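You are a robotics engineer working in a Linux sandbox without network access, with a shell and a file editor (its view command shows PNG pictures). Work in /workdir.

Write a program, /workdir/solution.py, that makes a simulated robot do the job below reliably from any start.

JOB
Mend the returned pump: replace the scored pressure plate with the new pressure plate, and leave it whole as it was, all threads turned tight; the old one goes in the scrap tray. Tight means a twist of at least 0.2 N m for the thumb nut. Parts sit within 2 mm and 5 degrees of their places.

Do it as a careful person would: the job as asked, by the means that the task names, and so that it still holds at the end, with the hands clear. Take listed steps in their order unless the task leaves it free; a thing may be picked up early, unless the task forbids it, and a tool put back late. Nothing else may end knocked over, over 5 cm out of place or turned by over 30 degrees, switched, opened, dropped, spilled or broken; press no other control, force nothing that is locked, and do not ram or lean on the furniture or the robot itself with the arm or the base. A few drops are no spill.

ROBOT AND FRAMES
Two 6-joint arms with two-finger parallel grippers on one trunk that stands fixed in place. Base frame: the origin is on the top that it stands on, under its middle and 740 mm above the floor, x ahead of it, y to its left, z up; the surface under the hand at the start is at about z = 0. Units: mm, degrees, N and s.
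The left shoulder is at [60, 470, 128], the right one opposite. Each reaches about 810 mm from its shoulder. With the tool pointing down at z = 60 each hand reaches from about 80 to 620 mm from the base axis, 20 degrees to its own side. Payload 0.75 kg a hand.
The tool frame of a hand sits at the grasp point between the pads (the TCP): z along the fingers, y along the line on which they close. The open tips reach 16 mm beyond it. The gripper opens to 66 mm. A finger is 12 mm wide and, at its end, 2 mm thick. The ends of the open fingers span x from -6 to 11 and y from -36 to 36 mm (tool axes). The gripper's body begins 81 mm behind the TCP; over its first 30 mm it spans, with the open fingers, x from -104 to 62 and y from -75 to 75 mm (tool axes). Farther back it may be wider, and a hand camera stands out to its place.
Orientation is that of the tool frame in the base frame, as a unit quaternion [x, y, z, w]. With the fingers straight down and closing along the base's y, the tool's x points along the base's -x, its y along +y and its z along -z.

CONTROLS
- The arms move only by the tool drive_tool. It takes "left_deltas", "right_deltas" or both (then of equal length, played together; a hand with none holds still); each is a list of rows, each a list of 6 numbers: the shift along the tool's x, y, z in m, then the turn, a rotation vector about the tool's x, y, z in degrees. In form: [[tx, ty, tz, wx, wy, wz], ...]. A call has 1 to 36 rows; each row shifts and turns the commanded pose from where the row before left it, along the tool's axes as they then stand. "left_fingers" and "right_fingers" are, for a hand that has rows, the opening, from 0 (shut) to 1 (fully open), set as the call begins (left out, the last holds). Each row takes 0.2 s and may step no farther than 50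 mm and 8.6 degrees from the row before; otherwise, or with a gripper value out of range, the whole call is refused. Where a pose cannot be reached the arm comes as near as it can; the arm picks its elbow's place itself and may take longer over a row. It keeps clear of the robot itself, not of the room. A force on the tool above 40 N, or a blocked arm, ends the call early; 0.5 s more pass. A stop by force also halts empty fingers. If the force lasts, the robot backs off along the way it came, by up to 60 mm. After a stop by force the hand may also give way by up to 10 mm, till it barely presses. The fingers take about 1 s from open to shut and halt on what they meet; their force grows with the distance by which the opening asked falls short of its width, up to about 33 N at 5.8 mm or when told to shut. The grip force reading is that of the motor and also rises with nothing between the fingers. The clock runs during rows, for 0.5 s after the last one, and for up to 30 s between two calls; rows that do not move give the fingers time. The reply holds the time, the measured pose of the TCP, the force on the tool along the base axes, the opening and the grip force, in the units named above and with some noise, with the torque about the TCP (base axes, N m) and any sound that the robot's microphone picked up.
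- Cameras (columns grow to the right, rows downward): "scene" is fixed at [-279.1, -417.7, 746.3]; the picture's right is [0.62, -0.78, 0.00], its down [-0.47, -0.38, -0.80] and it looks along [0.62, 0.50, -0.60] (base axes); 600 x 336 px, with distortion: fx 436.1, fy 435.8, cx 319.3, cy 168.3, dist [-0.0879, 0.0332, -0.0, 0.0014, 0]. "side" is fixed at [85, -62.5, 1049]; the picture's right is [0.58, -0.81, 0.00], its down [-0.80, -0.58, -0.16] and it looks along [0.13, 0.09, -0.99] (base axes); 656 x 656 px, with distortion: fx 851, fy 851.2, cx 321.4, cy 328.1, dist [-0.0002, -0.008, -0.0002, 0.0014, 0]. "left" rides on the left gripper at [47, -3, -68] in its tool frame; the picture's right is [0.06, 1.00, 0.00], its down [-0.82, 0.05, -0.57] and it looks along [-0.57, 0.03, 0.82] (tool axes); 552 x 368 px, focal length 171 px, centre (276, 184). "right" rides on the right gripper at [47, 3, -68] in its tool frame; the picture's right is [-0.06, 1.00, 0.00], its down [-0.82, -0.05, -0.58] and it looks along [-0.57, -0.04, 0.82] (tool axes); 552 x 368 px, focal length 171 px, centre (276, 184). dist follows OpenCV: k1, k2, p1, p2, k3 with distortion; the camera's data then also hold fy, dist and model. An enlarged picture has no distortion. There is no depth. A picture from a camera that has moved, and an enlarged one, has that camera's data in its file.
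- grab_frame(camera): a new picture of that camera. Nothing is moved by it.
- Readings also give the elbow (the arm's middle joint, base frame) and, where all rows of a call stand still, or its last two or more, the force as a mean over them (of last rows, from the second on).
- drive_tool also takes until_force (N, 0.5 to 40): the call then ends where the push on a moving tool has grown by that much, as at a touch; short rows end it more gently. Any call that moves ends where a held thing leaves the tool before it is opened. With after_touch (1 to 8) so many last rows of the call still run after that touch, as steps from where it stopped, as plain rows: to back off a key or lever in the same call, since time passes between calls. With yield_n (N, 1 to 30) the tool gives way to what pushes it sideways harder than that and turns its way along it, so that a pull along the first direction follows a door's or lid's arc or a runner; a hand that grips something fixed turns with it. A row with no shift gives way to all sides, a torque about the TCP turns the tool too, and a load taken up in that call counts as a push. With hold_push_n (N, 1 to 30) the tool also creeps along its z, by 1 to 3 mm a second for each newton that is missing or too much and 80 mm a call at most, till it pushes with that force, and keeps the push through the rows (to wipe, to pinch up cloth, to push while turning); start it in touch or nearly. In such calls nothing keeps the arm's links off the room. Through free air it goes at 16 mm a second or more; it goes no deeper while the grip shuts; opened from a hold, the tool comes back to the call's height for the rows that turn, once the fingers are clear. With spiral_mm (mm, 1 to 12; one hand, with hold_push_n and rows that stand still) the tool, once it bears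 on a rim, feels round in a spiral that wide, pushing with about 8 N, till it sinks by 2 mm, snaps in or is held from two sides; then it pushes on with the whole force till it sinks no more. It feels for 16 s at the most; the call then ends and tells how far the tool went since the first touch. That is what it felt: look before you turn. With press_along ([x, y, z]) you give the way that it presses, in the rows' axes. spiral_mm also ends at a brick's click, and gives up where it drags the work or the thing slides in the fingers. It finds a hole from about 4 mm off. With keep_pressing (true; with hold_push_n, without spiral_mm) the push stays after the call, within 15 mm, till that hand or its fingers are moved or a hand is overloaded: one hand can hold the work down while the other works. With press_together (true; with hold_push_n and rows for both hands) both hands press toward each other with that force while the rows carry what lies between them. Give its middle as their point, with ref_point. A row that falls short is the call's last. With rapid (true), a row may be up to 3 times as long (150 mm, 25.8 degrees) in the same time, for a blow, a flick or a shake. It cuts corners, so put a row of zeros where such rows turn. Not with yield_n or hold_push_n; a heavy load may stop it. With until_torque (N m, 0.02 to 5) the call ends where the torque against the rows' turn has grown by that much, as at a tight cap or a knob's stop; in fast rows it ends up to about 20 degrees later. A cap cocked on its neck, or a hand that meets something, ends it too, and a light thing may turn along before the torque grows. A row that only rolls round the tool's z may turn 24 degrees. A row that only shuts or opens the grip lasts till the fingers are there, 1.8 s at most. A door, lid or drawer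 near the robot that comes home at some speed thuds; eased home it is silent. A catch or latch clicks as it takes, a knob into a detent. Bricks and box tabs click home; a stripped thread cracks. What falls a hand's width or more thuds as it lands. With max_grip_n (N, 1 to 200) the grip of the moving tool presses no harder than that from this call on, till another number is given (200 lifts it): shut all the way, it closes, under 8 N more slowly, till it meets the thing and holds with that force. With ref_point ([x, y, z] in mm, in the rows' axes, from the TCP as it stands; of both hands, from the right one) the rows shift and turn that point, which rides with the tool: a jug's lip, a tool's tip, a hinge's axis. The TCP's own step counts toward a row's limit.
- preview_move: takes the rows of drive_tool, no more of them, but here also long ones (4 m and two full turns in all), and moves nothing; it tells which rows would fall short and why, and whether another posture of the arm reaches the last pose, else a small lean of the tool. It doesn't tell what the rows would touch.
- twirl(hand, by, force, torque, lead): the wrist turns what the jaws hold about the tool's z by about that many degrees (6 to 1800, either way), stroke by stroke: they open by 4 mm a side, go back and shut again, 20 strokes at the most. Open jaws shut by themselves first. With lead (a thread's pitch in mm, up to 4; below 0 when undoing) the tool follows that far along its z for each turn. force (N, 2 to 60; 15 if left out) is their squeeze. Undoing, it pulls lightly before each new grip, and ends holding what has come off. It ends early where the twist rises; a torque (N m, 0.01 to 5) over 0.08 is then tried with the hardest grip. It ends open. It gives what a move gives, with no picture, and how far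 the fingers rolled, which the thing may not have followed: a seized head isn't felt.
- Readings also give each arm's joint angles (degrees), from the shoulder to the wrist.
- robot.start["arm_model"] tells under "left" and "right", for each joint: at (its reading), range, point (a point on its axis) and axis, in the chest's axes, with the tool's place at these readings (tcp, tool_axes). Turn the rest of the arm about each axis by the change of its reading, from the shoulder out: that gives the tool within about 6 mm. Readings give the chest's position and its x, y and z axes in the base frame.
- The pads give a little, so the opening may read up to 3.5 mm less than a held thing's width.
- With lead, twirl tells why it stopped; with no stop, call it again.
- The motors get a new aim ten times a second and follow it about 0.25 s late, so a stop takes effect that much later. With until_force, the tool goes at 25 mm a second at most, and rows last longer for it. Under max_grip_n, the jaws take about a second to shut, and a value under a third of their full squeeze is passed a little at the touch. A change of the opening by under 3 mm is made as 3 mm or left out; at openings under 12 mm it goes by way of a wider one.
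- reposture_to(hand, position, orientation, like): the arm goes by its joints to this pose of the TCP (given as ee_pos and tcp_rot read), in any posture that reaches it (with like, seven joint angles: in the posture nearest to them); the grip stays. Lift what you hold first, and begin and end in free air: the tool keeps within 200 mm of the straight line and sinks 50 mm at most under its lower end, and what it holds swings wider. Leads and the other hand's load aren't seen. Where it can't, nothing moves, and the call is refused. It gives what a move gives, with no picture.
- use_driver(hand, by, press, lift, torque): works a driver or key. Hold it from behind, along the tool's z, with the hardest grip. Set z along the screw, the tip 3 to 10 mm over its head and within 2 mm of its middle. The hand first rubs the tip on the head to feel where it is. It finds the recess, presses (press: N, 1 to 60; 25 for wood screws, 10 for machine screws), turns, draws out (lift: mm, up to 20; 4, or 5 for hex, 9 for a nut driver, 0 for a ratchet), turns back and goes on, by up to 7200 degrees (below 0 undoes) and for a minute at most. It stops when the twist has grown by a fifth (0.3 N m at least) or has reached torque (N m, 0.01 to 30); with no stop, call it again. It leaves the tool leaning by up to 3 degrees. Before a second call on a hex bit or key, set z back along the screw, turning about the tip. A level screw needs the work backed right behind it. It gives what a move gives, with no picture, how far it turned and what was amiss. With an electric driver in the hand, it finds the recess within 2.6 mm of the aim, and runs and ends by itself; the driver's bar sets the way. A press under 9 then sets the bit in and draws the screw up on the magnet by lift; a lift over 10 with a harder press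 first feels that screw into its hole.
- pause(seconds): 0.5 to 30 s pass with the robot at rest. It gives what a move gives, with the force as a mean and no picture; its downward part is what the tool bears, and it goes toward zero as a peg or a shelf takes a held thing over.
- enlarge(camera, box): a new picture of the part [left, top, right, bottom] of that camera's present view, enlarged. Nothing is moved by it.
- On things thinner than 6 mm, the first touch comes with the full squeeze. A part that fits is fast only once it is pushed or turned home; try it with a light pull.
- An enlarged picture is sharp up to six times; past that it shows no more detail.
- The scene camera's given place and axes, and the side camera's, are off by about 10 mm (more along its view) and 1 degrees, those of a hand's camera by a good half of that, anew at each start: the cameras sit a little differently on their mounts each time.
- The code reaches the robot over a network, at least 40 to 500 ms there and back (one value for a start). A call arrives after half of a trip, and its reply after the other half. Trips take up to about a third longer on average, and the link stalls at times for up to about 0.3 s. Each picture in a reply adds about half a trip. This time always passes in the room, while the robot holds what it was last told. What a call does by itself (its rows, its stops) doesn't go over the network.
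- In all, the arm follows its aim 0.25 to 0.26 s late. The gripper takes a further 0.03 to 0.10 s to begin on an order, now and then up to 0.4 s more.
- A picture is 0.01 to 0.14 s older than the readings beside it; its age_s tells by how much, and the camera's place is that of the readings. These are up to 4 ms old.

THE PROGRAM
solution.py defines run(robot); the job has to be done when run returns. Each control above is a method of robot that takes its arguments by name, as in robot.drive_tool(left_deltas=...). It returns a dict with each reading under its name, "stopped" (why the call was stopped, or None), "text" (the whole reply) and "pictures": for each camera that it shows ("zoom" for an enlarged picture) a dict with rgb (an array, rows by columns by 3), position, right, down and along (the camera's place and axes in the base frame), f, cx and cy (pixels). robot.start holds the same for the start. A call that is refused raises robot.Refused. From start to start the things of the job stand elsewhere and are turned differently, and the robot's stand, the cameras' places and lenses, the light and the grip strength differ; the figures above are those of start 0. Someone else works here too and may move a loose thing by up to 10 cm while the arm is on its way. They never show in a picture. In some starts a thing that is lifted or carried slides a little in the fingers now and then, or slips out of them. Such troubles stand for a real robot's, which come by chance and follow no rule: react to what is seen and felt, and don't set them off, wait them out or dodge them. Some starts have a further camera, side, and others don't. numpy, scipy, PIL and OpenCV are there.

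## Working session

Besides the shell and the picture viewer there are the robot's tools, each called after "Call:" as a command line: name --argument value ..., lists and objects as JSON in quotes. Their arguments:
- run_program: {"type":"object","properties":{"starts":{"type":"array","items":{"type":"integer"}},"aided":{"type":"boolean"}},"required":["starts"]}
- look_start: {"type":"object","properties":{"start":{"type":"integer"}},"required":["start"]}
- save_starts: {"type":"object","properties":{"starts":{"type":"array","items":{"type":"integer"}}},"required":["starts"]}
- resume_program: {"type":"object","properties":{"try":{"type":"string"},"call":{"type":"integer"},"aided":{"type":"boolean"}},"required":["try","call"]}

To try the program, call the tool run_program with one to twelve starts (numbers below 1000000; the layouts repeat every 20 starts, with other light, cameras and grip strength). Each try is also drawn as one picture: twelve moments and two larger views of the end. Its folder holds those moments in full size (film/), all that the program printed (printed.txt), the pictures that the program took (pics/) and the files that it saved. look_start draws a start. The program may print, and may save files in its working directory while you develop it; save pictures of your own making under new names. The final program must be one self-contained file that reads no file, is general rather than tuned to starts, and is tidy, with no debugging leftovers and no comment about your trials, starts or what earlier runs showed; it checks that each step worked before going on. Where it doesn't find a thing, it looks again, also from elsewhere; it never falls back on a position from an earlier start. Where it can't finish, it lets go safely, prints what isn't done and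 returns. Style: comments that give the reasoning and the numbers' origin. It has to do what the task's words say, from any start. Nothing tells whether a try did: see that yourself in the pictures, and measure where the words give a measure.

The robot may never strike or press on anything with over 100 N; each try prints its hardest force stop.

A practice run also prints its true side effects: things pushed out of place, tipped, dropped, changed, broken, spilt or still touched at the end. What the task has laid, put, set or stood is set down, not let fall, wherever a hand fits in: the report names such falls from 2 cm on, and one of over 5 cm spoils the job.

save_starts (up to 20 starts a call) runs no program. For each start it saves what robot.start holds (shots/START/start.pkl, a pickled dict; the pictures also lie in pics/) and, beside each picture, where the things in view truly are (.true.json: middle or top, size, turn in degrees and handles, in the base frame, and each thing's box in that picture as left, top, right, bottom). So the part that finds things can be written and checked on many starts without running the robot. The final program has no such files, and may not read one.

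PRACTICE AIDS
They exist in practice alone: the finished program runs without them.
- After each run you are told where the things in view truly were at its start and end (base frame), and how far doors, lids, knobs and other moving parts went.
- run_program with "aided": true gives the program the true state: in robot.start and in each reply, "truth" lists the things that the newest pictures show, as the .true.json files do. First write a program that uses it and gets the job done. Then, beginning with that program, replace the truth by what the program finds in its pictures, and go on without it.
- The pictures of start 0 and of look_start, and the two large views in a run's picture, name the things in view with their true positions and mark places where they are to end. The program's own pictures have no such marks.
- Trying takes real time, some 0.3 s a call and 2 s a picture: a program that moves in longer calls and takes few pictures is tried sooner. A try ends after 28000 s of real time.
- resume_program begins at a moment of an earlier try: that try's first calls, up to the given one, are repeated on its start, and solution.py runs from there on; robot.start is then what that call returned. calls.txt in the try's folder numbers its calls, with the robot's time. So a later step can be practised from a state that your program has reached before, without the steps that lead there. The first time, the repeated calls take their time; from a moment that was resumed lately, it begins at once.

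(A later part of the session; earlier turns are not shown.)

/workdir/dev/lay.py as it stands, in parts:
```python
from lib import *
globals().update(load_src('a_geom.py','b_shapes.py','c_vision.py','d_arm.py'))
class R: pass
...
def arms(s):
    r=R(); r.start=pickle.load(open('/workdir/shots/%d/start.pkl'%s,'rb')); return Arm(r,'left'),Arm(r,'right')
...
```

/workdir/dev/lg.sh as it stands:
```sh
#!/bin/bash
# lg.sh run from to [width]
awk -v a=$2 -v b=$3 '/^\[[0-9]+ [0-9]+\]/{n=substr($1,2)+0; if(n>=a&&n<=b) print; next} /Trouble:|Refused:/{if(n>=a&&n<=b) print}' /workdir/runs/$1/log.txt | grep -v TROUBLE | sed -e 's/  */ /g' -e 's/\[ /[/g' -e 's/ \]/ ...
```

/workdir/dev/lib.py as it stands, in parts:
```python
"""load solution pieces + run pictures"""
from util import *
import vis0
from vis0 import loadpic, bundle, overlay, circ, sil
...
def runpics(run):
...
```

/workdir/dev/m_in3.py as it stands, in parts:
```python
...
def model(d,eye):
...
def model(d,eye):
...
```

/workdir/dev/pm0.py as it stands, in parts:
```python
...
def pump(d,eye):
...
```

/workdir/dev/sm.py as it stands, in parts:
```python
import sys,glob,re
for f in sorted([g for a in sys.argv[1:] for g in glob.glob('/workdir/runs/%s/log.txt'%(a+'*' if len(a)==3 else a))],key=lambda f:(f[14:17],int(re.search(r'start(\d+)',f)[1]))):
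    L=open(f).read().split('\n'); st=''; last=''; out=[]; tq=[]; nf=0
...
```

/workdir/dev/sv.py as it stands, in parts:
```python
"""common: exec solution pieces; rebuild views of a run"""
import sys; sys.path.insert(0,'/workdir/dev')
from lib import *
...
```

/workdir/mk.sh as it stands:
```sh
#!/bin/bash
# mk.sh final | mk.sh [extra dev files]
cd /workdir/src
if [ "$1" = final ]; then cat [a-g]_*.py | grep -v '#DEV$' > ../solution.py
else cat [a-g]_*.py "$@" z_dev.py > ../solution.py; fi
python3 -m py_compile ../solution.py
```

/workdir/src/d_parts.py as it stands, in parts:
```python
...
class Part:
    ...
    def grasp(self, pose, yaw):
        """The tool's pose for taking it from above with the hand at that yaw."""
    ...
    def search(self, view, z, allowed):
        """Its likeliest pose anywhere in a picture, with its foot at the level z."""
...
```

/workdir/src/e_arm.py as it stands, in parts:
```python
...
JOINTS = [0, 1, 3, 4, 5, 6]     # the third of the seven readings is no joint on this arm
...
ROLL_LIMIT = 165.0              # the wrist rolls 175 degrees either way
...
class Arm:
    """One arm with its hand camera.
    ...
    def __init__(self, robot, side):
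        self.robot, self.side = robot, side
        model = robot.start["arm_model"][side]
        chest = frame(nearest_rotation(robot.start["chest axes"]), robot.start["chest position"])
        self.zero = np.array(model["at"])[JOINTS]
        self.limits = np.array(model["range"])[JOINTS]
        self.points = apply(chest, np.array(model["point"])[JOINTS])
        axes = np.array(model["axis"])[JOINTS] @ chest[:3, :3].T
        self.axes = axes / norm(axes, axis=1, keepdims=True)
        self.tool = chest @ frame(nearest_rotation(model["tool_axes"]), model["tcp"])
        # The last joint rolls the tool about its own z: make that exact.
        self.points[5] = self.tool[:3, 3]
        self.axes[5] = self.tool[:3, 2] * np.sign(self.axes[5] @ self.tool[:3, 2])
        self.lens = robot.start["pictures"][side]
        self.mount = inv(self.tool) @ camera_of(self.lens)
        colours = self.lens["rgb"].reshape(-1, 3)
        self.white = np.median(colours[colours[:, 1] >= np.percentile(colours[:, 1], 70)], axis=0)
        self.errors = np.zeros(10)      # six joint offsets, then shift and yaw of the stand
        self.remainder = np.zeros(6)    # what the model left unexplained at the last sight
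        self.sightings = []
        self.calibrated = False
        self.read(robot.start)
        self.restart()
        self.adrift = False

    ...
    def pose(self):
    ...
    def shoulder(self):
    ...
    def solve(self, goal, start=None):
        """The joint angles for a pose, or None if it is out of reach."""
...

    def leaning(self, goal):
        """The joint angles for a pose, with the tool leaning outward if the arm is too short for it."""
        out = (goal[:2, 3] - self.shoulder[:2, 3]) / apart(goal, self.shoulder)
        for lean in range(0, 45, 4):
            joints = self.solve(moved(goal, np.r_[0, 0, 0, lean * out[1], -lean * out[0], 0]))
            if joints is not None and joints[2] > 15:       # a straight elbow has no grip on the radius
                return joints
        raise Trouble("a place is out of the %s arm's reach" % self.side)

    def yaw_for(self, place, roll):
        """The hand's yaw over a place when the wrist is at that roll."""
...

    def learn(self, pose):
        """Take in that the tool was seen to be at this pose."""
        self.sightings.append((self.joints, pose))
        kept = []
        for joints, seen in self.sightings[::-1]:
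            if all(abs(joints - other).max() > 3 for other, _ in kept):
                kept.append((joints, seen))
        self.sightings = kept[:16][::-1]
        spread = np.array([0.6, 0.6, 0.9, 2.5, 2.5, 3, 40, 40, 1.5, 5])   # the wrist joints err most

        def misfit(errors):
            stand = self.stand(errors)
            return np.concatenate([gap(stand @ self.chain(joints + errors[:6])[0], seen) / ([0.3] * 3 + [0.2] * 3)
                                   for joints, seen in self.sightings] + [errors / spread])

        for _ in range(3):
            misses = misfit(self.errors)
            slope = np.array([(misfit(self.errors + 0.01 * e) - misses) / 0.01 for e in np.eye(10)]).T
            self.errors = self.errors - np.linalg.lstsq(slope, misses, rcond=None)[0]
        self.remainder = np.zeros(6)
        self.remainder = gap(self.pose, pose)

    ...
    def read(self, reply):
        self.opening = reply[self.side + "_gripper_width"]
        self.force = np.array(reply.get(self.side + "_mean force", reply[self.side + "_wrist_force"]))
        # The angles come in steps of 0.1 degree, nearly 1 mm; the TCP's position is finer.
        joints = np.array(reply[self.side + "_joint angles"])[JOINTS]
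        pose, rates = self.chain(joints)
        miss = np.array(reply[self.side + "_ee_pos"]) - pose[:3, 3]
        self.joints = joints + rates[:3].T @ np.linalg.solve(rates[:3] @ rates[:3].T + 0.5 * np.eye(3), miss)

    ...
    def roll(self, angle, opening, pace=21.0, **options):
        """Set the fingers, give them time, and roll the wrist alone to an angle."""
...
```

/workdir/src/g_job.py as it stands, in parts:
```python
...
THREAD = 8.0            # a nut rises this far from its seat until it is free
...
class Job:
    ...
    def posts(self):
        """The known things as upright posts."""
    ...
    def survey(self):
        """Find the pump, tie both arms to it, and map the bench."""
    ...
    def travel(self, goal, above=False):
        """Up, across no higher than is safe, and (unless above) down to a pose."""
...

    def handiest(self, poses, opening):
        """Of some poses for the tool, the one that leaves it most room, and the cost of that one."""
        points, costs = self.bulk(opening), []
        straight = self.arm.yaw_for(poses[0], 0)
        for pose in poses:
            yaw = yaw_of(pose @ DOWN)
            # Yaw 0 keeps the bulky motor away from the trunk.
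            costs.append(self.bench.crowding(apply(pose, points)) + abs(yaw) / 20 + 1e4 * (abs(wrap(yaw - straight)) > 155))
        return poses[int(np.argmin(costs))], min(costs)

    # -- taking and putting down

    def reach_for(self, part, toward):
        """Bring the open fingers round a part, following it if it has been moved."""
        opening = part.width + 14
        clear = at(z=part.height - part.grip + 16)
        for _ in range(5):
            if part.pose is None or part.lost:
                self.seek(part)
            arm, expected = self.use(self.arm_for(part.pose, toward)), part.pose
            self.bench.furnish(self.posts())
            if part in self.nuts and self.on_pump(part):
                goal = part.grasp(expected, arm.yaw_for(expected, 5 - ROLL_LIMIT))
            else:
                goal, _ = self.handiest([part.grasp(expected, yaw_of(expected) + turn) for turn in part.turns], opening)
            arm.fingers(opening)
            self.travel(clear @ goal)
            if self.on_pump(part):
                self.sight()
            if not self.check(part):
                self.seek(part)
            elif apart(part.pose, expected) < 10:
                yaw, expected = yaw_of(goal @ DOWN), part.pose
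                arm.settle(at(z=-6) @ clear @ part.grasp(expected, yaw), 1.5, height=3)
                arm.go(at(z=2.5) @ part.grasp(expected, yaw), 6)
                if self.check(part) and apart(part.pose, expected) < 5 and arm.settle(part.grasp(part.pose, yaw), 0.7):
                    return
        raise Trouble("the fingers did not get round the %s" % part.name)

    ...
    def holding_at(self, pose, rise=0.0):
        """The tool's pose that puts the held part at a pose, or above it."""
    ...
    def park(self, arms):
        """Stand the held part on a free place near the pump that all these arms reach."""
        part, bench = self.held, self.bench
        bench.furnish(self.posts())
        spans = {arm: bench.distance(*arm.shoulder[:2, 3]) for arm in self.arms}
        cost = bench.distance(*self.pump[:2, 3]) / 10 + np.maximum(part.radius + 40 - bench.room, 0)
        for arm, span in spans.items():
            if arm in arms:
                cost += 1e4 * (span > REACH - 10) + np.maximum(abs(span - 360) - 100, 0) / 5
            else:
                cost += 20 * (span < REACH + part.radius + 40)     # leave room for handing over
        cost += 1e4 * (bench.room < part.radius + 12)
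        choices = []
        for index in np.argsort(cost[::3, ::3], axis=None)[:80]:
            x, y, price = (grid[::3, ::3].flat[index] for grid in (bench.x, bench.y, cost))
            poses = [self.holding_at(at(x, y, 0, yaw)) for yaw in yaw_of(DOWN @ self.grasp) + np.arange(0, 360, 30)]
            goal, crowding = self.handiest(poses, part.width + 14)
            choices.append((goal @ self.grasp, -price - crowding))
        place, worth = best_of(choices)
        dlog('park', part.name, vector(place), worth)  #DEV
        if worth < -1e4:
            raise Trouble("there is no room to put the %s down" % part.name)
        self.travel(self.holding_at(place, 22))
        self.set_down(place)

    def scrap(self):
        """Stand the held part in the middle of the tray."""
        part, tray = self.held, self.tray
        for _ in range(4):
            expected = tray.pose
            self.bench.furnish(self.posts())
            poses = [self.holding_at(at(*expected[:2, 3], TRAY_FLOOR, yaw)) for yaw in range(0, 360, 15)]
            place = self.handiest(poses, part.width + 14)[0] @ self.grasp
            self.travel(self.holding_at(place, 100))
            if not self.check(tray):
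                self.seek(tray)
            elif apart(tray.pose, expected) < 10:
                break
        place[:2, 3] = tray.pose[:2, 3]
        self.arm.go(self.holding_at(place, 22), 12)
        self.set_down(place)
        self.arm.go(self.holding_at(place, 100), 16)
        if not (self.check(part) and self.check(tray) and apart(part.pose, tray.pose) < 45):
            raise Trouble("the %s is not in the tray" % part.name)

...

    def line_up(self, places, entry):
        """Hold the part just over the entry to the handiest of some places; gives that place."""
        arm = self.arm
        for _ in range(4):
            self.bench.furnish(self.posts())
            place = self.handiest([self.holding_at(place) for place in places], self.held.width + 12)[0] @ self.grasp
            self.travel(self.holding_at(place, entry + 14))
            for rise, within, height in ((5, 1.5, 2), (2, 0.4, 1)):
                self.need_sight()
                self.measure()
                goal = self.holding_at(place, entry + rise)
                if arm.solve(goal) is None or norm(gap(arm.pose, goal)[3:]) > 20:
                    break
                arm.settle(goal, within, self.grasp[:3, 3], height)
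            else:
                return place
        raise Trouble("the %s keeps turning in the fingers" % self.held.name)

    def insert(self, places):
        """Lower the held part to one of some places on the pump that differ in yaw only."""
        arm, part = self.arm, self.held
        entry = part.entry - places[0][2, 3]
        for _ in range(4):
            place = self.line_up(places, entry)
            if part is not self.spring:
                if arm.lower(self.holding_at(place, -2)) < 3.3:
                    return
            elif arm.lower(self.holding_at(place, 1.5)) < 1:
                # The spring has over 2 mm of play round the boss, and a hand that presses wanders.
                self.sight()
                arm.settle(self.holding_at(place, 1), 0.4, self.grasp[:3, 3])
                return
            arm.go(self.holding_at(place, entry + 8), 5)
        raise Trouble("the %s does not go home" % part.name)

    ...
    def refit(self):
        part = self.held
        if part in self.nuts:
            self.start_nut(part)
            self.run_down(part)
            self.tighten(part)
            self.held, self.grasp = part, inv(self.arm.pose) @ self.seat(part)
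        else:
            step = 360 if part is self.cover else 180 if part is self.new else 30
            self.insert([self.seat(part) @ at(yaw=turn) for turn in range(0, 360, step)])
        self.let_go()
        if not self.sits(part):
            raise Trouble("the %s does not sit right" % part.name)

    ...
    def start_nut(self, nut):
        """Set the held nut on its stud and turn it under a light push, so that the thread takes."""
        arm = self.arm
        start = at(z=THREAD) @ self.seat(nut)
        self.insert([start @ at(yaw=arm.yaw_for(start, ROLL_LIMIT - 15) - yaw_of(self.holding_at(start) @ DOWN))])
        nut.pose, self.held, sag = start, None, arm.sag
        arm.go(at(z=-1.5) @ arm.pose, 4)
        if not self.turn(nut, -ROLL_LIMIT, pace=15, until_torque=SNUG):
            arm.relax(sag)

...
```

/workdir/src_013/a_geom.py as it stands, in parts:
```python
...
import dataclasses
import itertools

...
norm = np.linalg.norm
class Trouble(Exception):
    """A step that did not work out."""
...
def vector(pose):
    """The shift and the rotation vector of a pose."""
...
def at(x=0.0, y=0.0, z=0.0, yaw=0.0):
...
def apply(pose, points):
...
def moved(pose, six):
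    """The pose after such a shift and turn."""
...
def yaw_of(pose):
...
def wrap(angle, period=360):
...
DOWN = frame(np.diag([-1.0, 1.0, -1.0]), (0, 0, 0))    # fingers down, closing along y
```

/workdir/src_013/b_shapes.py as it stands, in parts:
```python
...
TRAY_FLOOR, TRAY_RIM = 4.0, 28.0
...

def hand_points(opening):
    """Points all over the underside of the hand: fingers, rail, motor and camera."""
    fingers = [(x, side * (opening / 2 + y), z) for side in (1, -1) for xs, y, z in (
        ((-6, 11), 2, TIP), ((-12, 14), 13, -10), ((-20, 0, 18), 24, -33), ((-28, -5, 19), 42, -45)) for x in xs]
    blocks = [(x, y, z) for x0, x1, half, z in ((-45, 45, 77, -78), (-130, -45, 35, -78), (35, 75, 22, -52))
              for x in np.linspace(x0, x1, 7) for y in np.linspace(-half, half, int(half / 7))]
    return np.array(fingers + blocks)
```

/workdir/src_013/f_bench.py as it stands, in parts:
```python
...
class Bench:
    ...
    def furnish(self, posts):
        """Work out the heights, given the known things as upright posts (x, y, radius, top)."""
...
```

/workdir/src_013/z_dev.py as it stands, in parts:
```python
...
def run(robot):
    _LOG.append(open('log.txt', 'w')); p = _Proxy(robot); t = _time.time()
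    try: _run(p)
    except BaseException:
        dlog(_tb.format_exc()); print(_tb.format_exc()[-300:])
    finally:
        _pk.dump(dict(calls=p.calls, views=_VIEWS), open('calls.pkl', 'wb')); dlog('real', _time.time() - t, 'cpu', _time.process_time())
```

```bash
cd /workdir/src; cat > ../dev/ed.py <<'E'
def sub(f,a,b,n=1):
    f='/workdir/src/'+f
    s=open(f).read(); assert s.count(a)>=1,(f,a); open(f,'w').write(s.replace(a,b,n))
def cut(f,a,b,new):
    """replace from a up to (not including) b"""
    f='/workdir/src/'+f
    s=open(f).read(); i=s.index(a); j=s.index(b,i) if b else len(s); open(f,'w').write(s[:i]+new+s[j:])
E
python3 - <<'E'
import sys; sys.path.insert(0,'/workdir/dev')
from ed import *
sub('e_arm.py','''        self.zero = np.array(model["at"])[JOINTS]
''','')
sub('e_arm.py','''        # The last joint rolls the tool about its own z: make that exact.
        self.points[5] = self.tool[:3, 3]
        self.axes[5] = self.tool[:3, 2] * np.sign(self.axes[5] @ self.tool[:3, 2])
''','''        # The last joint rolls the tool about its own z: make that exact, and count it the same way on both arms.
        self.signs = np.r_[np.ones(5), -np.sign(self.axes[5] @ self.tool[:3, 2])]
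        self.points[5], self.axes[5] = self.tool[:3, 3], -self.tool[:3, 2]
        self.zero = np.array(model["at"])[JOINTS] * self.signs
''')
sub('e_arm.py','''_joint angles"])[JOINTS]
''','''_joint angles"])[JOINTS] * self.signs
''')
cut('e_arm.py','    def leaning(self','    def learn(','''    def bearing(self, place):
        """The direction from the shoulder to a place, which is the hand's yaw there with no roll."""
        x, y = place[:2, 3] - self.shoulder[:2, 3]
        return np.degrees(np.arctan2(y, x))

    def leaning(self, goal):
        """The joint angles for a pose, with the tool leaning outward if the arm is too short for it."""
        axis = at(yaw=self.bearing(goal))[:3, 1]
        for lean in range(0, 45, 4):
            joints = self.solve(moved(goal, np.r_[0, 0, 0, -lean * axis]))
            if joints is not None and joints[2] > 15:       # a straight elbow has no grip on the radius
                return joints
        raise Trouble("a place is out of the %s arm's reach" % self.side)

''')
cut('g_job.py','    def handiest(','    # -- taking and','''    def awkwardness(self, part, pose):
        """A cost for having the tool at a pose with the fingers open round a part."""
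        yaw, points = yaw_of(pose @ DOWN), apply(pose, hand_points(part.width + 14))
        overrolled = abs(wrap(yaw - self.arm.bearing(pose))) > ROLL_LIMIT - 10
        return self.bench.crowding(points) + abs(yaw) / 20 + 1e4 * overrolled      # yaw 0 keeps the motor off the trunk

    def handiest(self, places):
        """Of some places for the held part, the one that leaves the hand most room."""
        return min(places, key=lambda place: self.awkwardness(self.held, self.holding_at(place)))

''')
sub('g_job.py','''                goal = part.grasp(expected, arm.yaw_for(expected, 5 - ROLL_LIMIT))
            else:
                goal, _ = self.handiest([part.grasp(expected, yaw_of(expected) + turn) for turn in part.turns], opening)
''','''                goal = part.grasp(expected, arm.bearing(expected) + 8 - ROLL_LIMIT)
            else:
                ends = [expected] + [self.seat(part)] * (part is self.cover)        # it goes back the same way round
                turn = min(part.turns, key=lambda turn: sum(
                    self.awkwardness(part, part.grasp(end, yaw_of(end) + turn)) for end in ends))
                goal = part.grasp(expected, yaw_of(expected) + turn)
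''')
sub('g_job.py','''            poses = [self.holding_at(at(x, y, 0, yaw)) for yaw in yaw_of(DOWN @ self.grasp) + np.arange(0, 360, 30)]
            goal, crowding = self.handiest(poses, part.width + 14)
            choices.append((goal @ self.grasp, -price - crowding))
''','''            place = self.handiest([at(x, y, 0, yaw) for yaw in yaw_of(DOWN @ self.grasp) + np.arange(0, 360, 30)])
            choices.append((place, -price - self.awkwardness(part, self.holding_at(place))))
''')
sub('g_job.py','''            poses = [self.holding_at(at(*expected[:2, 3], TRAY_FLOOR, yaw)) for yaw in range(0, 360, 15)]
            place = self.handiest(poses, part.width + 14)[0] @ self.grasp
''','''            place = self.handiest([at(*expected[:2, 3], TRAY_FLOOR, yaw) for yaw in range(0, 360, 15)])
''')
sub('g_job.py','''            place = self.handiest([self.holding_at(place) for place in places], self.held.width + 12)[0] @ self.grasp
''','''            place = self.handiest(places())
''')
sub('g_job.py','''        """Lower the held part to one of some places on the pump that differ in yaw only."""
        arm, part = self.arm, self.held
        entry = part.entry - places[0][2, 3]
        for _ in range(4):
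            place = self.line_up(places, entry)
''','''        """Lower the held part to its place on the pump."""
        arm, part = self.arm, self.held
        for _ in range(4):
            place, entry = self.line_up()
''')
sub('g_job.py','def insert(self, places):','def insert(self):')
cut('g_job.py','    def line_up(','            self.travel(self.holding_at(place, entry + 14))','''    def home(self):
        """Where the held part goes on the pump."""
        part, seat = self.held, self.seat(self.held)
        if part in self.nuts:       # at the top of the thread, with the wrist wound back
            return seat @ at(z=THREAD, yaw=self.arm.bearing(seat) + ROLL_LIMIT - 15 - yaw_of(self.holding_at(seat) @ DOWN))
        self.bench.furnish(self.posts())
        return self.handiest([seat @ at(yaw=turn) for turn in range(0, 360, {self.cover: 360, self.new: 180}.get(part, 30))])

    def line_up(self):
        """Hold the part just over its entry; gives its place and the entry's height over that."""
        arm = self.arm
        for _ in range(4):
            place = self.home()
            entry = self.held.entry - place[2, 3]
''')
sub('g_job.py','''                return place
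        raise Trouble("the %s keeps''','''                return place, entry
        raise Trouble("the %s keeps''')
sub('g_job.py','''            step = 360 if part is self.cover else 180 if part is self.new else 30
            self.insert([self.seat(part) @ at(yaw=turn) for turn in range(0, 360, step)])
''','''            self.insert()
''')
sub('g_job.py','''        start = at(z=THREAD) @ self.seat(nut)
        self.insert([start @ at(yaw=arm.yaw_for(start, ROLL_LIMIT - 15) - yaw_of(self.holding_at(start) @ DOWN))])
        nut.pose, self.held, sag = start, None, arm.sag
''','''        self.insert()
        nut.pose, self.held, sag = at(z=THREAD) @ self.seat(nut), None, arm.sag
''')
sub('b_shapes.py','def hand_points(opening):','@functools.lru_cache\ndef hand_points(opening):')
sub('a_geom.py','import itertools','import functools\nimport itertools')
E
grep -n yaw_for *.py; cd ../dev; python3 - <<'E'
from sv import *
import json
for s in range(20):
    st=pickle.load(open('/workdir/shots/%d/start.pkl'%s,'rb'))
    T={}
    for f in glob.glob('/workdir/shots/%d/pics/*.true.json'%s):
        d=json.load(open(f)); d=d if isinstance(d,list) else d.get('things',d)
        for t in d: T[t['name']]=t
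    class R: start=st
    L,Rr=Arm(R,'left'),Arm(R,'right')
    ns=[t for n,t in T.items() if 'nut' in n]
    print(s,[(round(norm(np.array(t['centre'][:2])-L.shoulder[:2,3])),round(norm(np.array(t['centre'][:2])-Rr.shoulder[:2,3]))) for t in ns], [round(a.joints[5]-wrap(yaw_of(a.pose@DOWN)-a.bearing(a.pose)),1) for a in (L,Rr)],end=' | ' if s%2==0 else '\n')
E
```

```text
0 [(493, 577)] [np.float64(-0.1), np.float64(0.0)] | 1 [(537, 533)] [np.float64(-0.0), np.float64(0.1)]
2 [(493, 577)] [np.float64(-0.0), np.float64(0.1)] | 3 [(536, 533)] [np.float64(-0.0), np.float64(0.1)]
4 [(451, 623)] [np.float64(-0.0), np.float64(-0.0)] | 5 [(450, 541)] [np.float64(-0.0), np.float64(0.0)]
6 [(532, 431)] [np.float64(-0.0), np.float64(0.0)] | 7 [(469, 557)] [np.float64(-0.0), np.float64(0.0)]
8 [(425, 604)] [np.float64(-0.0), np.float64(-0.0)] | 9 [(451, 623)] [np.float64(-0.0), np.float64(0.1)]
10 [(536, 533)] [np.float64(-0.0), np.float64(0.0)] | 11 [(403, 589)] [np.float64(-0.0), np.float64(0.0)]
12 [(515, 511)] [np.float64(-0.0), np.float64(0.0)] | 13 [(493, 577)] [np.float64(-0.0), np.float64(0.0)]
14 [(451, 623)] [np.float64(-0.0), np.float64(0.1)] | 15 [(403, 589)] [np.float64(-0.0), np.float64(0.0)]
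16 [(451, 623)] [np.float64(-0.1), np.float64(0.0)] | 17 [(536, 533)] [np.float64(-0.1), np.float64(0.0)]
18 [(469, 557)] [np.float64(-0.0), np.float64(0.1)] | 19 [(537, 533)] [np.float64(-0.1), np.float64(0.1)]
```

```bash
cd /workdir; ./mk.sh; python3 -m pyflakes solution.py 2>/dev/null | head
```

```text
(no output)
```

Call:
run_program --starts '[18,19,20,21,22,23,24,25,26,27,29,31]' --aided true

```text
start 18: the program ran to its end; ended at 1382 s after 823 calls; force stops 0; side effects: none; picture: runs/014_start18/film.png
truly, at the start (base frame, mm): new pressure plate middle [320.0, -33.0, 15.0], turned -155.0 degrees; pump cover middle [265.0, 100.0, 97.0], turned -90.0 degrees; thumb nut middle [265.0, 152.0, 115.0], turned -90.0 degrees; thumb nut middle [265.0, 48.0, 115.0], turned -90.0 degrees; scrap top [320.0, -190.0, 4.0], turned -90.0 degrees; scrap tray middle [320.0, -190.0, 14.0], turned -90.0 degrees; leaflet middle [546.0, 98.0, 133.0], turned -104.0 degrees
truly, at the end (base frame, mm): new pressure plate middle [265.0, 100.0, 81.0], turned -90.0 degrees; pump cover middle [266.0, 100.0, 97.0], turned -90.0 degrees; thumb nut middle [265.0, 152.0, 115.0], turned -17.0 degrees; thumb nut middle [265.0, 48.0, 115.0], turned 8.0 degrees; scored pressure plate middle [320.0, -190.0, 19.0], turned -60.0 degrees; scrap top [321.0, -189.0, 4.0], turned -90.0 degrees; scrap tray middle [321.0, -189.0, 14.0], turned -90.0 degrees; low stacking crate middle [610.0, -390.0, 55.0], turned -91.0 degrees
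The pump is mended.

start 19: the program ran to its end; ended at 1254 s after 743 calls; force stops 0; side effects: none; picture: runs/014_start19/film.png
truly, at the start (base frame, mm): new pressure plate middle [177.0, -29.0, 15.0], turned 165.0 degrees; pump cover middle [315.0, 50.0, 97.0], turned -90.0 degrees; thumb nut middle [315.0, 102.0, 115.0], turned -90.0 degrees; thumb nut middle [315.0, -2.0, 115.0], turned -90.0 degrees; scrap top [381.0, -119.0, 4.0], turned -123.0 degrees; scrap tray middle [381.0, -119.0, 14.0], turned -123.0 degrees; leaflet middle [619.0, 74.0, 133.0], turned -80.0 degrees
truly, at the end (base frame, mm): new pressure plate middle [315.0, 50.0, 81.0], turned -90.0 degrees; pump cover middle [316.0, 50.0, 97.0], turned -90.0 degrees; thumb nut middle [315.0, 102.0, 115.0], turned 0.0 degrees; thumb nut middle [315.0, -2.0, 115.0], turned -71.0 degrees; scored pressure plate middle [381.0, -118.0, 19.0], turned 31.0 degrees; scrap top [381.0, -119.0, 4.0], turned -123.0 degrees
The pump is mended.

start 20: the program ran to its end; ended at 41 s after 25 calls; force stops 0; side effects: none; picture: runs/014_start20/film.png
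truly, at the start (base frame, mm): new pressure plate middle [235.0, -118.0, 15.0], turned -7.0 degrees; pump cover middle [315.0, 100.0, 97.0], turned -90.0 degrees; thumb nut middle [315.0, 152.0, 115.0], turned -90.0 degrees; thumb nut middle [315.0, 48.0, 115.0], turned -90.0 degrees; scrap top [370.0, -190.0, 4.0], turned -90.0 degrees; leaflet middle [520.0, 170.0, 133.0], turned -92.0 degrees; scrap tray middle [370.0, -190.0, 14.0], turned -90.0 degrees
truly, at the end (base frame, mm): new pressure plate middle [235.0, -118.0, 15.0], turned -7.0 degrees; pump cover middle [315.0, 100.0, 97.0], turned -90.0 degrees; thumb nut middle [315.0, 152.0, 115.0], turned -90.0 degrees; thumb nut middle [315.0, 48.0, 115.0], turned -90.0 degrees; scrap top [370.0, -190.0, 4.0], turned -90.0 degrees; leaflet middle [520.0, 170.0, 133.0], turned -92.0 degrees; scrap tray middle [370.0, -190.0, 14.0], turned -90.0 degrees
evel - pose[2, 3])) @ pose) for pose in (arm.pose, goal))
                ~~~~~~~~~~~^^^^^^^^^^^^^^^^^^^^^^^^^^^^^^^^^^^^^^^^^
  File "solution.py", line 668, in leaning
    raise Trouble("a place is out of the %s arm's reach" % self.side)
<run_path>.Trouble: a place is out of the right arm's reach

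start 21: the program ran to its end; ended at 1282 s after 810 calls; force stops 0; side effects: none; picture: runs/014_start21/film.png
truly, at the start (base frame, mm): new pressure plate middle [144.0, -186.0, 15.0], turned -94.0 degrees; pump cover middle [315.0, 50.0, 97.0], turned -90.0 degrees; thumb nut middle [315.0, 102.0, 115.0], turned -90.0 degrees; thumb nut middle [315.0, -2.0, 115.0], turned -90.0 degrees; scrap top [370.0, -240.0, 4.0], turned -90.0 degrees; scrap tray middle [370.0, -240.0, 14.0], turned -90.0 degrees; leaflet middle [550.0, 62.0, 133.0], turned -99.0 degrees
truly, at the end (base frame, mm): new pressure plate middle [315.0, 50.0, 81.0], turned 90.0 degrees; pump cover middle [315.0, 50.0, 97.0], turned -90.0 degrees; thumb nut middle [315.0, 102.0, 115.0], turned -54.0 degrees; thumb nut middle [315.0, -2.0, 115.0], turned -39.0 degrees; scored pressure plate middle [370.0, -239.0, 19.0], turned -48.0 degrees; scrap top [370.0, -240.0, 4.0], turned -90.0 degrees; scrap tray middle [370.0, -240.0, 14.0], turned -90.0 degrees; low stacking crate middle [660.0, 540.0, 55.0], turned -90.0 degrees
The pump is mended.

start 22: the program ran to its end; ended at 1131 s after 681 calls; force stops 0; side effects: none; picture: runs/014_start22/film.png
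truly, at the start (base frame, mm): new pressure plate middle [188.0, -16.0, 15.0], turned 76.0 degrees; pump cover middle [315.0, 100.0, 97.0], turned -90.0 degrees; thumb nut middle [315.0, 152.0, 115.0], turned -90.0 degrees; thumb nut middle [315.0, 48.0, 115.0], turned -90.0 degrees; scrap top [370.0, -190.0, 4.0], turned -90.0 degrees; leaflet middle [562.0, 173.0, 133.0], turned -93.0 degrees; scrap tray middle [370.0, -190.0, 14.0], turned -90.0 degrees
truly, at the end (base frame, mm): new pressure plate middle [315.0, 100.0, 81.0], turned -90.0 degrees; pump cover middle [316.0, 99.0, 97.0], turned -90.0 degrees; thumb nut middle [315.0, 152.0, 115.0], turned 22.0 degrees; thumb nut middle [315.0, 48.0, 115.0], turned -46.0 degrees; scored pressure plate middle [370.0, -188.0, 19.0], turned 46.0 degrees; scrap top [371.0, -190.0, 4.0], turned -90.0 degrees; scrap tray middle [371.0, -190.0, 14.0], turned -90.0 degrees
The pump is mended.

start 23: the program ran to its end; ended at 1266 s after 782 calls; force stops 0; side effects: none; picture: runs/014_start23/film.png
truly, at the start (base frame, mm): new pressure plate middle [158.0, 26.0, 15.0], turned -27.0 degrees; pump cover middle [315.0, 50.0, 97.0], turned -90.0 degrees; thumb nut middle [315.0, 102.0, 115.0], turned -90.0 degrees; thumb nut middle [315.0, -2.0, 115.0], turned -90.0 degrees; scrap top [370.0, -240.0, 4.0], turned -90.0 degrees; leaflet middle [520.0, 116.0, 133.0], turned -75.0 degrees; scrap tray middle [370.0, -240.0, 14.0], turned -90.0 degrees
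truly, at the end (base frame, mm): new pressure plate middle [315.0, 50.0, 81.0], turned -89.0 degrees; pump cover middle [315.0, 49.0, 97.0], turned -90.0 degrees; thumb nut middle [315.0, 102.0, 115.0], turned 1.0 degrees; thumb nut middle [315.0, -2.0, 115.0], turned -52.0 degrees; scored pressure plate middle [341.0, -240.0, 19.0], turned -150.0 degrees; scrap top [368.0, -240.0, 4.0], turned -90.0 degrees; scrap tray middle [368.0, -240.0, 14.0], turned -90.0 degrees
The pump is mended.

start 24: the program ran to its end; ended at 1154 s after 672 calls; force stops 0; side effects: none; picture: runs/014_start24/film.png
truly, at the start (base frame, mm): new pressure plate middle [127.0, 76.0, 15.0], turned 106.0 degrees; pump cover middle [315.0, 150.0, 97.0], turned -90.0 degrees; thumb nut middle [315.0, 202.0, 115.0], turned -90.0 degrees; thumb nut middle [315.0, 98.0, 115.0], turned -90.0 degrees; scrap top [370.0, -140.0, 4.0], turned -90.0 degrees; leaflet middle [509.0, 197.0, 133.0], turned -88.0 degrees; scrap tray middle [370.0, -140.0, 14.0], turned -90.0 degrees
truly, at the end (base frame, mm): new pressure plate middle [315.0, 150.0, 81.0], turned 90.0 degrees; pump cover middle [315.0, 150.0, 97.0], turned -90.0 degrees; thumb nut middle [315.0, 202.0, 115.0], turned -1.0 degrees; thumb nut middle [315.0, 98.0, 115.0], turned -43.0 degrees; scored pressure plate middle [370.0, -141.0, 19.0], turned 137.0 degrees; scrap top [370.0, -140.0, 4.0], turned -90.0 degrees; scrap tray middle [370.0, -140.0, 14.0], turned -90.0 degrees; leaflet middle [509.0, 197.0, 133.0], turned -88.0 degrees
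The pump is mended.

start 25: the program ran to its end; ended at 1230 s after 720 calls; force stops 0; side effects: none; picture: runs/014_start25/film.png
truly, at the start (base frame, mm): new pressure plate middle [304.0, -46.0, 15.0], turned 115.0 degrees; pump cover middle [215.0, 100.0, 97.0], turned -90.0 degrees; thumb nut middle [215.0, 152.0, 115.0], turned -90.0 degrees; thumb nut middle [215.0, 48.0, 115.0], turned -90.0 degrees; scrap top [152.0, -121.0, 4.0], turned -7.0 degrees; scrap tray middle [152.0, -121.0, 14.0], turned -7.0 degrees; leaflet middle [488.0, 76.0, 133.0], turned -97.0 degrees
truly, at the end (base frame, mm): new pressure plate middle [215.0, 100.0, 81.0], turned 90.0 degrees; pump cover middle [216.0, 99.0, 97.0], turned -90.0 degrees; thumb nut middle [215.0, 152.0, 115.0], turned -67.0 degrees; thumb nut middle [215.0, 48.0, 115.0], turned 5.0 degrees; scored pressure plate middle [152.0, -120.0, 19.0], turned 49.0 degrees; scrap top [152.0, -121.0, 4.0], turned -7.0 degrees; low stacking crate middle [560.0, -390.0, 55.0], turned -91.0 degrees; scrap tray middle [152.0, -121.0, 14.0], turned -7.0 degrees
The pump is mended.

start 26: the program ran to its end; ended at 871 s after 394 calls; force stops 0; side effects: scored pressure plate was let fall 4 cm into its place; picture: runs/014_start26/film.png
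truly, at the start (base frame, mm): new pressure plate middle [261.0, -124.0, 15.0], turned -8.0 degrees; pump cover middle [165.0, 0.0, 97.0], turned -90.0 degrees; thumb nut middle [165.0, 52.0, 115.0], turned -90.0 degrees; thumb nut middle [165.0, -52.0, 115.0], turned -90.0 degrees; scrap top [220.0, -290.0, 4.0], turned -90.0 degrees; low stacking crate middle [510.0, 490.0, 55.0], turned -90.0 degrees; scrap tray middle [220.0, -290.0, 14.0], turned -90.0 degrees; leaflet middle [480.0, -58.0, 133.0], turned -105.0 degrees; low stacking crate middle [510.0, -490.0, 55.0], turned -91.0 degrees
truly, at the end (base frame, mm): new pressure plate middle [261.0, -124.0, 15.0], turned -8.0 degrees; plate spring middle [296.0, -36.0, 7.0], turned 60.0 degrees; backing ring middle [90.0, -237.0, 4.0], turned -115.0 degrees; pump cover middle [291.0, -441.0, 31.0], turned -89.0 degrees; thumb nut middle [103.0, -162.0, 8.0], turned 170.0 degrees; thumb nut middle [164.0, -159.0, 8.0], turned 113.0 degrees; scored pressure plate middle [167.0, -9.0, 87.0], turned -94.0 degrees; scrap top [220.0, -290.0, 4.0], turned -90.0 degrees; scrap tray middle [220.0, -290.0, 14.0], turned -90.0 degrees; low stacking crate middle [510.0, -490.0, 55.0], turned -91.0 degrees; low stacking crate middle [510.0, 490.0, 55.0], turned -90.0 degrees
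e
    self.reach_for(part, toward)
    ~~~~~~~~~~~~~~^^^^^^^^^^^^^^
  File "solution.py", line 1162, in reach_for
    self.seek(part)
    ~~~~~~~~~^^^^^^
  File "solution.py", line 1103, in seek
    raise Trouble("the %s was not found" % part.name)
<run_path>.Trouble: the scored plate was not found

start 27: the program ran to its end; ended at 1470 s after 754 calls; force stops 0; side effects: none; picture: runs/014_start27/film.png
truly, at the start (base frame, mm): new pressure plate middle [178.0, -71.0, 15.0], turned -33.0 degrees; pump cover middle [265.0, 100.0, 97.0], turned -90.0 degrees; thumb nut middle [265.0, 152.0, 115.0], turned -90.0 degrees; thumb nut middle [265.0, 48.0, 115.0], turned -90.0 degrees; scrap top [320.0, -190.0, 4.0], turned -90.0 degrees; leaflet middle [472.0, 147.0, 133.0], turned -75.0 degrees; scrap tray middle [320.0, -190.0, 14.0], turned -90.0 degrees
truly, at the end (base frame, mm): new pressure plate middle [265.0, 100.0, 81.0], turned -90.0 degrees; pump cover middle [265.0, 100.0, 97.0], turned -90.0 degrees; thumb nut middle [265.0, 152.0, 115.0], turned -2.0 degrees; thumb nut middle [265.0, 48.0, 115.0], turned -21.0 degrees; scored pressure plate middle [320.0, -190.0, 19.0], turned 136.0 degrees; scrap top [320.0, -190.0, 4.0], turned -90.0 degrees; scrap tray middle [320.0, -190.0, 14.0], turned -90.0 degrees; leaflet middle [472.0, 147.0, 133.0], turned -75.0 degrees
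The pump is mended.

start 29: the program ran to its end; ended at 1270 s after 707 calls; force stops 0; side effects: none; picture: runs/014_start29/film.png
truly, at the start (base frame, mm): new pressure plate middle [98.0, 124.0, 15.0], turned 119.0 degrees; pump cover middle [315.0, 150.0, 97.0], turned -90.0 degrees; thumb nut middle [315.0, 202.0, 115.0], turned -90.0 degrees; thumb nut middle [315.0, 98.0, 115.0], turned -90.0 degrees; scrap top [370.0, -140.0, 4.0], turned -90.0 degrees
truly, at the end (base frame, mm): new pressure plate middle [315.0, 150.0, 81.0], turned 91.0 degrees; pump cover middle [316.0, 150.0, 97.0], turned -90.0 degrees; thumb nut middle [315.0, 202.0, 115.0], turned -52.0 degrees; thumb nut middle [315.0, 98.0, 115.0], turned 11.0 degrees; scored pressure plate middle [369.0, -139.0, 19.0], turned -123.0 degrees; scrap top [370.0, -140.0, 4.0], turned -90.0 degrees
The pump is mended.

start 31: the program ran to its end; ended at 1172 s after 719 calls; force stops 0; side effects: none; picture: runs/014_start31/film.png
truly, at the start (base frame, mm): new pressure plate middle [140.0, 16.0, 15.0], turned -127.0 degrees; pump cover middle [215.0, 150.0, 97.0], turned -90.0 degrees; thumb nut middle [215.0, 202.0, 115.0], turned -90.0 degrees; thumb nut middle [215.0, 98.0, 115.0], turned -90.0 degrees; scrap top [270.0, -140.0, 4.0], turned -90.0 degrees; leaflet middle [501.0, 148.0, 133.0], turned -98.0 degrees; low stacking crate middle [560.0, -340.0, 55.0], turned -91.0 degrees; low stacking crate middle [560.0, 640.0, 55.0], turned -90.0 degrees
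truly, at the end (base frame, mm): new pressure plate middle [215.0, 150.0, 81.0], turned -90.0 degrees; pump cover middle [215.0, 150.0, 97.0], turned -90.0 degrees; thumb nut middle [215.0, 202.0, 115.0], turned -4.0 degrees; thumb nut middle [215.0, 98.0, 115.0], turned -19.0 degrees; scored pressure plate middle [271.0, -140.0, 19.0], turned -33.0 degrees; scrap top [271.0, -138.0, 4.0], turned -90.0 degrees; scrap tray middle [271.0, -138.0, 14.0], turned -90.0 degrees; leaflet middle [501.0, 148.0, 133.0], turned -98.0 degrees; low stacking crate middle [560.0, -340.0, 55.0], turned -91.0 degrees
The pump is mended.
```

```bash
cd /workdir/dev; python3 sm.py 014 | grep -v ': measure' | cut -c1-160; tail -30 ../runs/014_start20/log.txt | grep '^\[' | tail -8 | cut -c1-150
```

```text
014_start18 calls 823 unsettled 0 torque [0.21, 0.29, 0.14, 0.22, 0.25, 0.31]
  338 new plate pump: check new plate 0.0 [0, 0, 0, 0, 0, 0] 
014_start19 calls 743 unsettled 1 torque [0.33, 0.3]
  200 cover bench: something lies under the cover
  208 cover bench: something lies under the cover
014_start20 calls 25 unsettled 0 torque []
  25 : a place is out of the right arm's reach
014_start21 calls 810 unsettled 0 torque [0.33, 0.31]
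  401 plate spring pump: the plate spring does not sit right
  440 plate spring pump: the plate spring does not sit right
014_start22 calls 681 unsettled 0 torque [0.27, 0.27]
014_start23 calls 782 unsettled 0 torque [0.2, 0.32, 0.32]
  280 scored plate tray: check scored plate 0.0 [0, 0, 0, 0, 0, 0] 
  298 scored plate tray: check scrap tray 0.46 [-7.3, -4.5, -1.8, 0.2, 0.3, 91.2] z14 y-90 t0
014_start24 calls 672 unsettled 1 torque [0.28, 0.26]
  272 scored plate tray: check scored plate 0.0 [0, 0, 0, 0, 0, 0] 
014_start25 calls 720 unsettled 0 torque [0.29, 0.32]
  225 backing ring bench: stopped in row 1 (left hand): the held thing left the tool
014_start26 calls 394 unsettled 0 torque []
  234 plate spring bench: ['heard: thud']
  234 plate spring bench: stopped in row 11 (right hand): the held thing left the tool
  276 scored plate tray: stopped in row 8 (right hand): the held thing left the tool
  314 scored plate tray: the scored plate was not found
  351 scored plate tray: the scored plate was not found
  357 scored plate tray: a place is out of the left arm's reach
  394 scored plate tray: the scored plate was not found
  394 scored plate tray: the scored plate was not found
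014_start27 calls 754 unsettled 0 torque [0.14, 0.28, 0.23, 0.35]
014_start29 calls 707 unsettled 0 torque [0.31, 0.34]
014_start31 calls 719 unsettled 1 torque [0.35, 0.4]
  292 scored plate tray: check scrap tray 0.23 [13.9, -10.7, -2.6, -0.0, 0.2, 9.8] z14 y-90 t0
[23 35] sight 0.71 23 [ 0.8  0.4  0.1  0.  -0.1  0.2]
[25 40] sight 0.67 25 [-0.5  1.7 -9.  -1.7  1.  -0.3]
[25 40] errors right [ -0.1   1.5  -2.5   5.    0.3  -3.5  27.4 -35.3   3.2   0.5]
[25 40] Traceback (most recent call last):
[25 40] real 66.1 cpu 7.25
```

```bash
cd /workdir/dev; ./lg.sh 014_start20 0 25 120; python3 - <<'E'
import pickle,numpy as np
d=pickle.load(open('/workdir/runs/014_start20/calls.pkl','rb'))
for c in d['calls'][-6::2]: print(c[0],c[2].get('right_joint angles'),c[2].get('right_ee_pos'))
E
echo; ./lg.sh 014_start19 186 216 150; echo; ./lg.sh 014_start21 378 401 150
```

```text
6 camera left 0.93 [-0.2 -1.1 -6 0 -0.1 0.2]
15 camera right 0.94 [-4.3 8.3 8.5 -0.2 -0.1 -0.1]
18 spot pump 7 0.67 [333.5 85.3 65.4 -1.8 -4.2 0.8]
18 spot pump 9 0.72 [329.4 80.9 77.8 -2.1 -3.3 1.5]
18 spot pump 16 0.21 [301.8 7.3 71.2 1.9 2.9 50.]
18 spot pump 18 0.24 [212.7 -141.4 57.6 0.9 1.2 62.8]
18 pump [333.2 78.5 0 0 0 1.6]
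18 travel left [230 430 280.] 0 level 0
21 spot pump 21 0.63 [331.9 93 55.6 -2.8 -4.7 3.3]
21 sight 0.60 21 [15 -23.9 6.7 3.5 4.6 -1.3]
23 sight 0.71 23 [0.8 0.4 0.1 0 -0.1 0.2]
25 sight 0.67 25 [-0.5 1.7 -9 -1.7 1 -0.3]
25 errors right [-0.1 1.5 -2.5 5 0.3 -3.5 27.4 -35.3 3.2 0.5]
25 Traceback (most recent call last):
<run_path>.Trouble: a place is out of the right arm's reach
25 real 66.1 cpu 7.25
drive_tool [63.4, 38.6, 0.0, 32.4, 0.2, 90.0, 63.5] [319.8, 51.1, 233.9]
drive_tool [63.9, 31.5, 0.0, 44.8, -4.9, 104.5, 87.0] [293.2, -31.9, 225.1]
drive_tool [63.4, 51.2, 0.0, 13.6, -4.9, 105.1, 7.4] [333.5, 38.8, 202.0]

186 sight 0.70 186 [-0.1 0.2 -0.2 -0.2 0 0.1]
187 check cover 187 0.66 [0.1 0 0.1 0 -0.1 0.] T:[0 -0.1 -0.3] z97 y-90 t0
188 settle 1.5 True 1 [-1.8 -0.9 -4.5] -> [-1.3 -0.6 -0.9 -0.3 -0.3 0.1]
190 check cover 190 0.74 [-0.3 0.1 -0.3 0.1 0.2 -0.] T:[-0.1 0 -0.6] z97 y-90 t0
191 settle 0.7 True 1 [-0.1 0.2 -2.] -> [0.1 -0.3 0.3 0 0.2 -0.1]
194 measure cover 194 0.76 39.4 [0.7 0 0.1 -0.2 -0.7 -0.] [-1 -0.2 59.7 0.2 -0.5 0.2] T:[-0.3 0.3 -0.3] z150 y-90 t1
194 park cover [315 305 0 0 0 -0.2] -25.06
194 travel left [314.5 305 81.7] 0 level 200
196 measure cover 196 0.82 39.4 [0 0.1 0 0.1 0 0.] [-1.1 -0.1 59.7 0.1 -0.5 0.2] T:[0.1 0.2 -1.] z57 y-89 t1
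197 settle 3 True 1 [2.2 0.7 -7.4] -> [0.7 -0.1 0.1 -0.2 -0.2 0.1]
199 lower 3 [1.8 -1.4 11.6 -0.4 -0.7 -0.2] [-0.4 -0.2 15.1]
<run_path>.Trouble: something lies under the cover
201 park cover [135 245 0 0 0 -0.2] -30.81
201 travel left [134.5 245 81.7] 0 level 210
204 measure cover 204 0.44 39.4 [-6 2.7 -8.8 2.3 2.2 2.1] [4.8 2.7 68.5 -2.2 1.6 -1.9] T:[-2.4 1.6 3.3] z40 y-88 t0
205 settle 3 True 1 [-2.4 0.4 -3.6] -> [-0.7 -0.1 -0.9 0.2 0.2 -0.5]
207 lower 3 [-0.4 -1.2 14.4 -0.7 0 0.4] [-2.1 5.6 23.3]
<run_path>.Trouble: something lies under the cover
209 park cover [420 440 0 0 0 -0.2] -39.6
209 travel left [419.5 440 81.7] 0 level 210
212 measure cover 212 0.8 39.4 [-2.4 0.6 -9.5 0.5 0.3 0.4] [1.3 0.4 69.2 -0.4 -0.2 -0.2] T:[0 -0.2 0.3] z44 y-89 t0
213 settle 3 True 1 [-0.8 2.9 4.3] -> [1.1 -1.5 2.3 -0.2 -0.2 0.2]
215 lower 3 [-0.7 -0.5 5.2 -0.2 0.4 0.5] [-3.9 1.1 -3.4]
216 lower 3 [1.3 -0.7 4.4 0.1 -0.3 0.2] [-1.1 -1 8.1]

378 sight 0.75 378 [0.7 0.2 -0.1 -0.1 0.5 -0.2]
379 measure plate spring 379 0.68 32.4 [0 0.1 0.1 0.3 -0.2 -0.] [-0.3 0.1 19.8 0.7 0.4 150.2] T:[0.5 0.3 1.] z115 y151 t2
380 settle 1.5 True 1 [0.8 -1.3 -7.5] -> [-0.1 -0.1 -0.5 -0.2 -0.1 -0.1]
381 sight 0.77 381 [-0.2 -0.4 0 0.2 -0.1 0.1]
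382 measure plate spring 382 0.66 32.4 [-0.1 0 0.1 0.1 0.2 -0.] [-0.2 0 19.8 1 0.3 150.2] T:[-0.2 -0.3 0.1] z109 y151 t1
383 settle 0.4 True 1 [0.2 0.2 -3.6] -> [0 0.2 0.1 -0.5 -0.1 -0.2]
384 lower 3 [0.6 0.5 16.6 0 0.1 -0.1] [4.4 -6.6 -0.5]
385 lower 3 [-1.1 -0.3 13.5 0 0 0.] [-1.1 3.1 -0.3]
386 lower 7 [0.3 -0.2 8 0 0 0.2] [-1 -1.1 1.9]
387 lower 3 [0.2 0.3 4.1 0.1 0 0.2] [0.4 -0.3 1.6]
388 lower 3 [0.4 0 1.5 -0.1 -0.2 -0.1] [1 0.8 0.9]
389 lower 1.5 [0.1 -0.1 0.3 0 0 -0.2] [-0.4 0.7 1.4]
391 sight 0.75 391 [-0.4 -0.1 0 -0.2 0.1 -0.]
397 settle 0.4 True 6 [0.5 0.4 -0.4] -> [0.3 0.2 -0.5 0.1 -0.1 -0.1]
400 sight 0.77 400 [0.3 0.2 0.5 0.1 -0.1 -0.]
401 check plate spring 401 0.7 [0.3 -0.4 -1.4 -3.3 -1.8 -0.] T:[-0.3 -0.2 0.2] z82 y151 t0
401 sits plate spring [-0.1 -0.6 0.1 -3.2 4.1 150.]
<run_path>.Trouble: the plate spring does not sit right
```

```bash
cd /workdir/dev; cat > rp.py <<'E'
"""replay a run offline: job = replay(run, upto)"""
from sv import *
import re
class Done(BaseException): pass
class Replay:
    class Refused(Exception): pass
    def __init__(s,run,upto=None):
        s.P,d=runpics(run); s.calls=d['calls']; s.n=0; s.upto=upto or len(s.calls)
        k=int(re.search(r'start(\d+)',run)[1])
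        s.start=d.get('start') or pickle.load(open('/workdir/shots/%d/start.pkl'%k,'rb'))
    def __getattr__(s,name):
        def f(**k):
            if s.n>=s.upto: raise Done()
            c=s.calls[s.n]; s.n+=1; assert c[0]==name,(s.n,c[0],name)
            return dict(c[2],pictures={'zoom':s.P[s.n]} if s.n in s.P else {})
        return f
E
cd ../src; sed -i "s/_pk.dump(dict(calls=p.calls, views=_VIEWS)/_pk.dump(dict(calls=p.calls, views=_VIEWS, start=p.start)/" z_dev.py
```

```text
(no output)
```

Call:
save_starts --starts '[20,26,23,31]'

```text
shots/20: start.pkl, pics/000_scene.true.json, pics/000_right.true.json, pics/000_left.true.json, pics/000_side.true.json
shots/26: start.pkl, pics/000_scene.true.json, pics/000_right.true.json, pics/000_left.true.json, pics/000_side.true.json
shots/23: start.pkl, pics/000_scene.true.json, pics/000_right.true.json, pics/000_left.true.json, pics/000_side.true.json
shots/31: start.pkl, pics/000_scene.true.json, pics/000_right.true.json, pics/000_left.true.json, pics/000_side.true.json
```

```bash
cd /workdir/dev; cat > t1.py <<'E'
from rp import *
r=Replay('014_start20'); job=Job(r)
try: job.survey()
except Trouble as e: print(e)
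arm=job.arm
print(arm.joints, vector(arm.pose@DOWN))
for dz in range(0,100,10):
    g=at(z=dz)@arm.pose; axis=at(yaw=arm.bearing(g))[:3,1]
    print(dz,[None if j is None else j[[2,4]].round().tolist() for j in (arm.solve(moved(g,np.r_[0,0,0,-l*axis])) for l in (0,4,8,16,32))])
E
python3 t1.py
```

```text
a place is out of the right arm's reach
[ 63.4  51.2  13.6  -4.9 105.1  -7.4] [348.7  17.  197.6   5.9  -7.8  52.6]
0 [[14.0, 105.0], [38.0, 89.0], [48.0, 80.0], None, None]
10 [None, None, [45.0, 82.0], [61.0, 67.0], None]
20 [None, None, None, None, None]
30 [None, None, [38.0, 88.0], None, None]
40 [None, None, None, None, None]
50 [None, None, None, None, None]
60 [None, None, None, None, None]
70 [None, None, None, None, [72.0, 50.0]]
80 [None, None, None, [39.0, 84.0], [69.0, 52.0]]
90 [None, None, None, [33.0, 87.0], [67.0, 54.0]]
```

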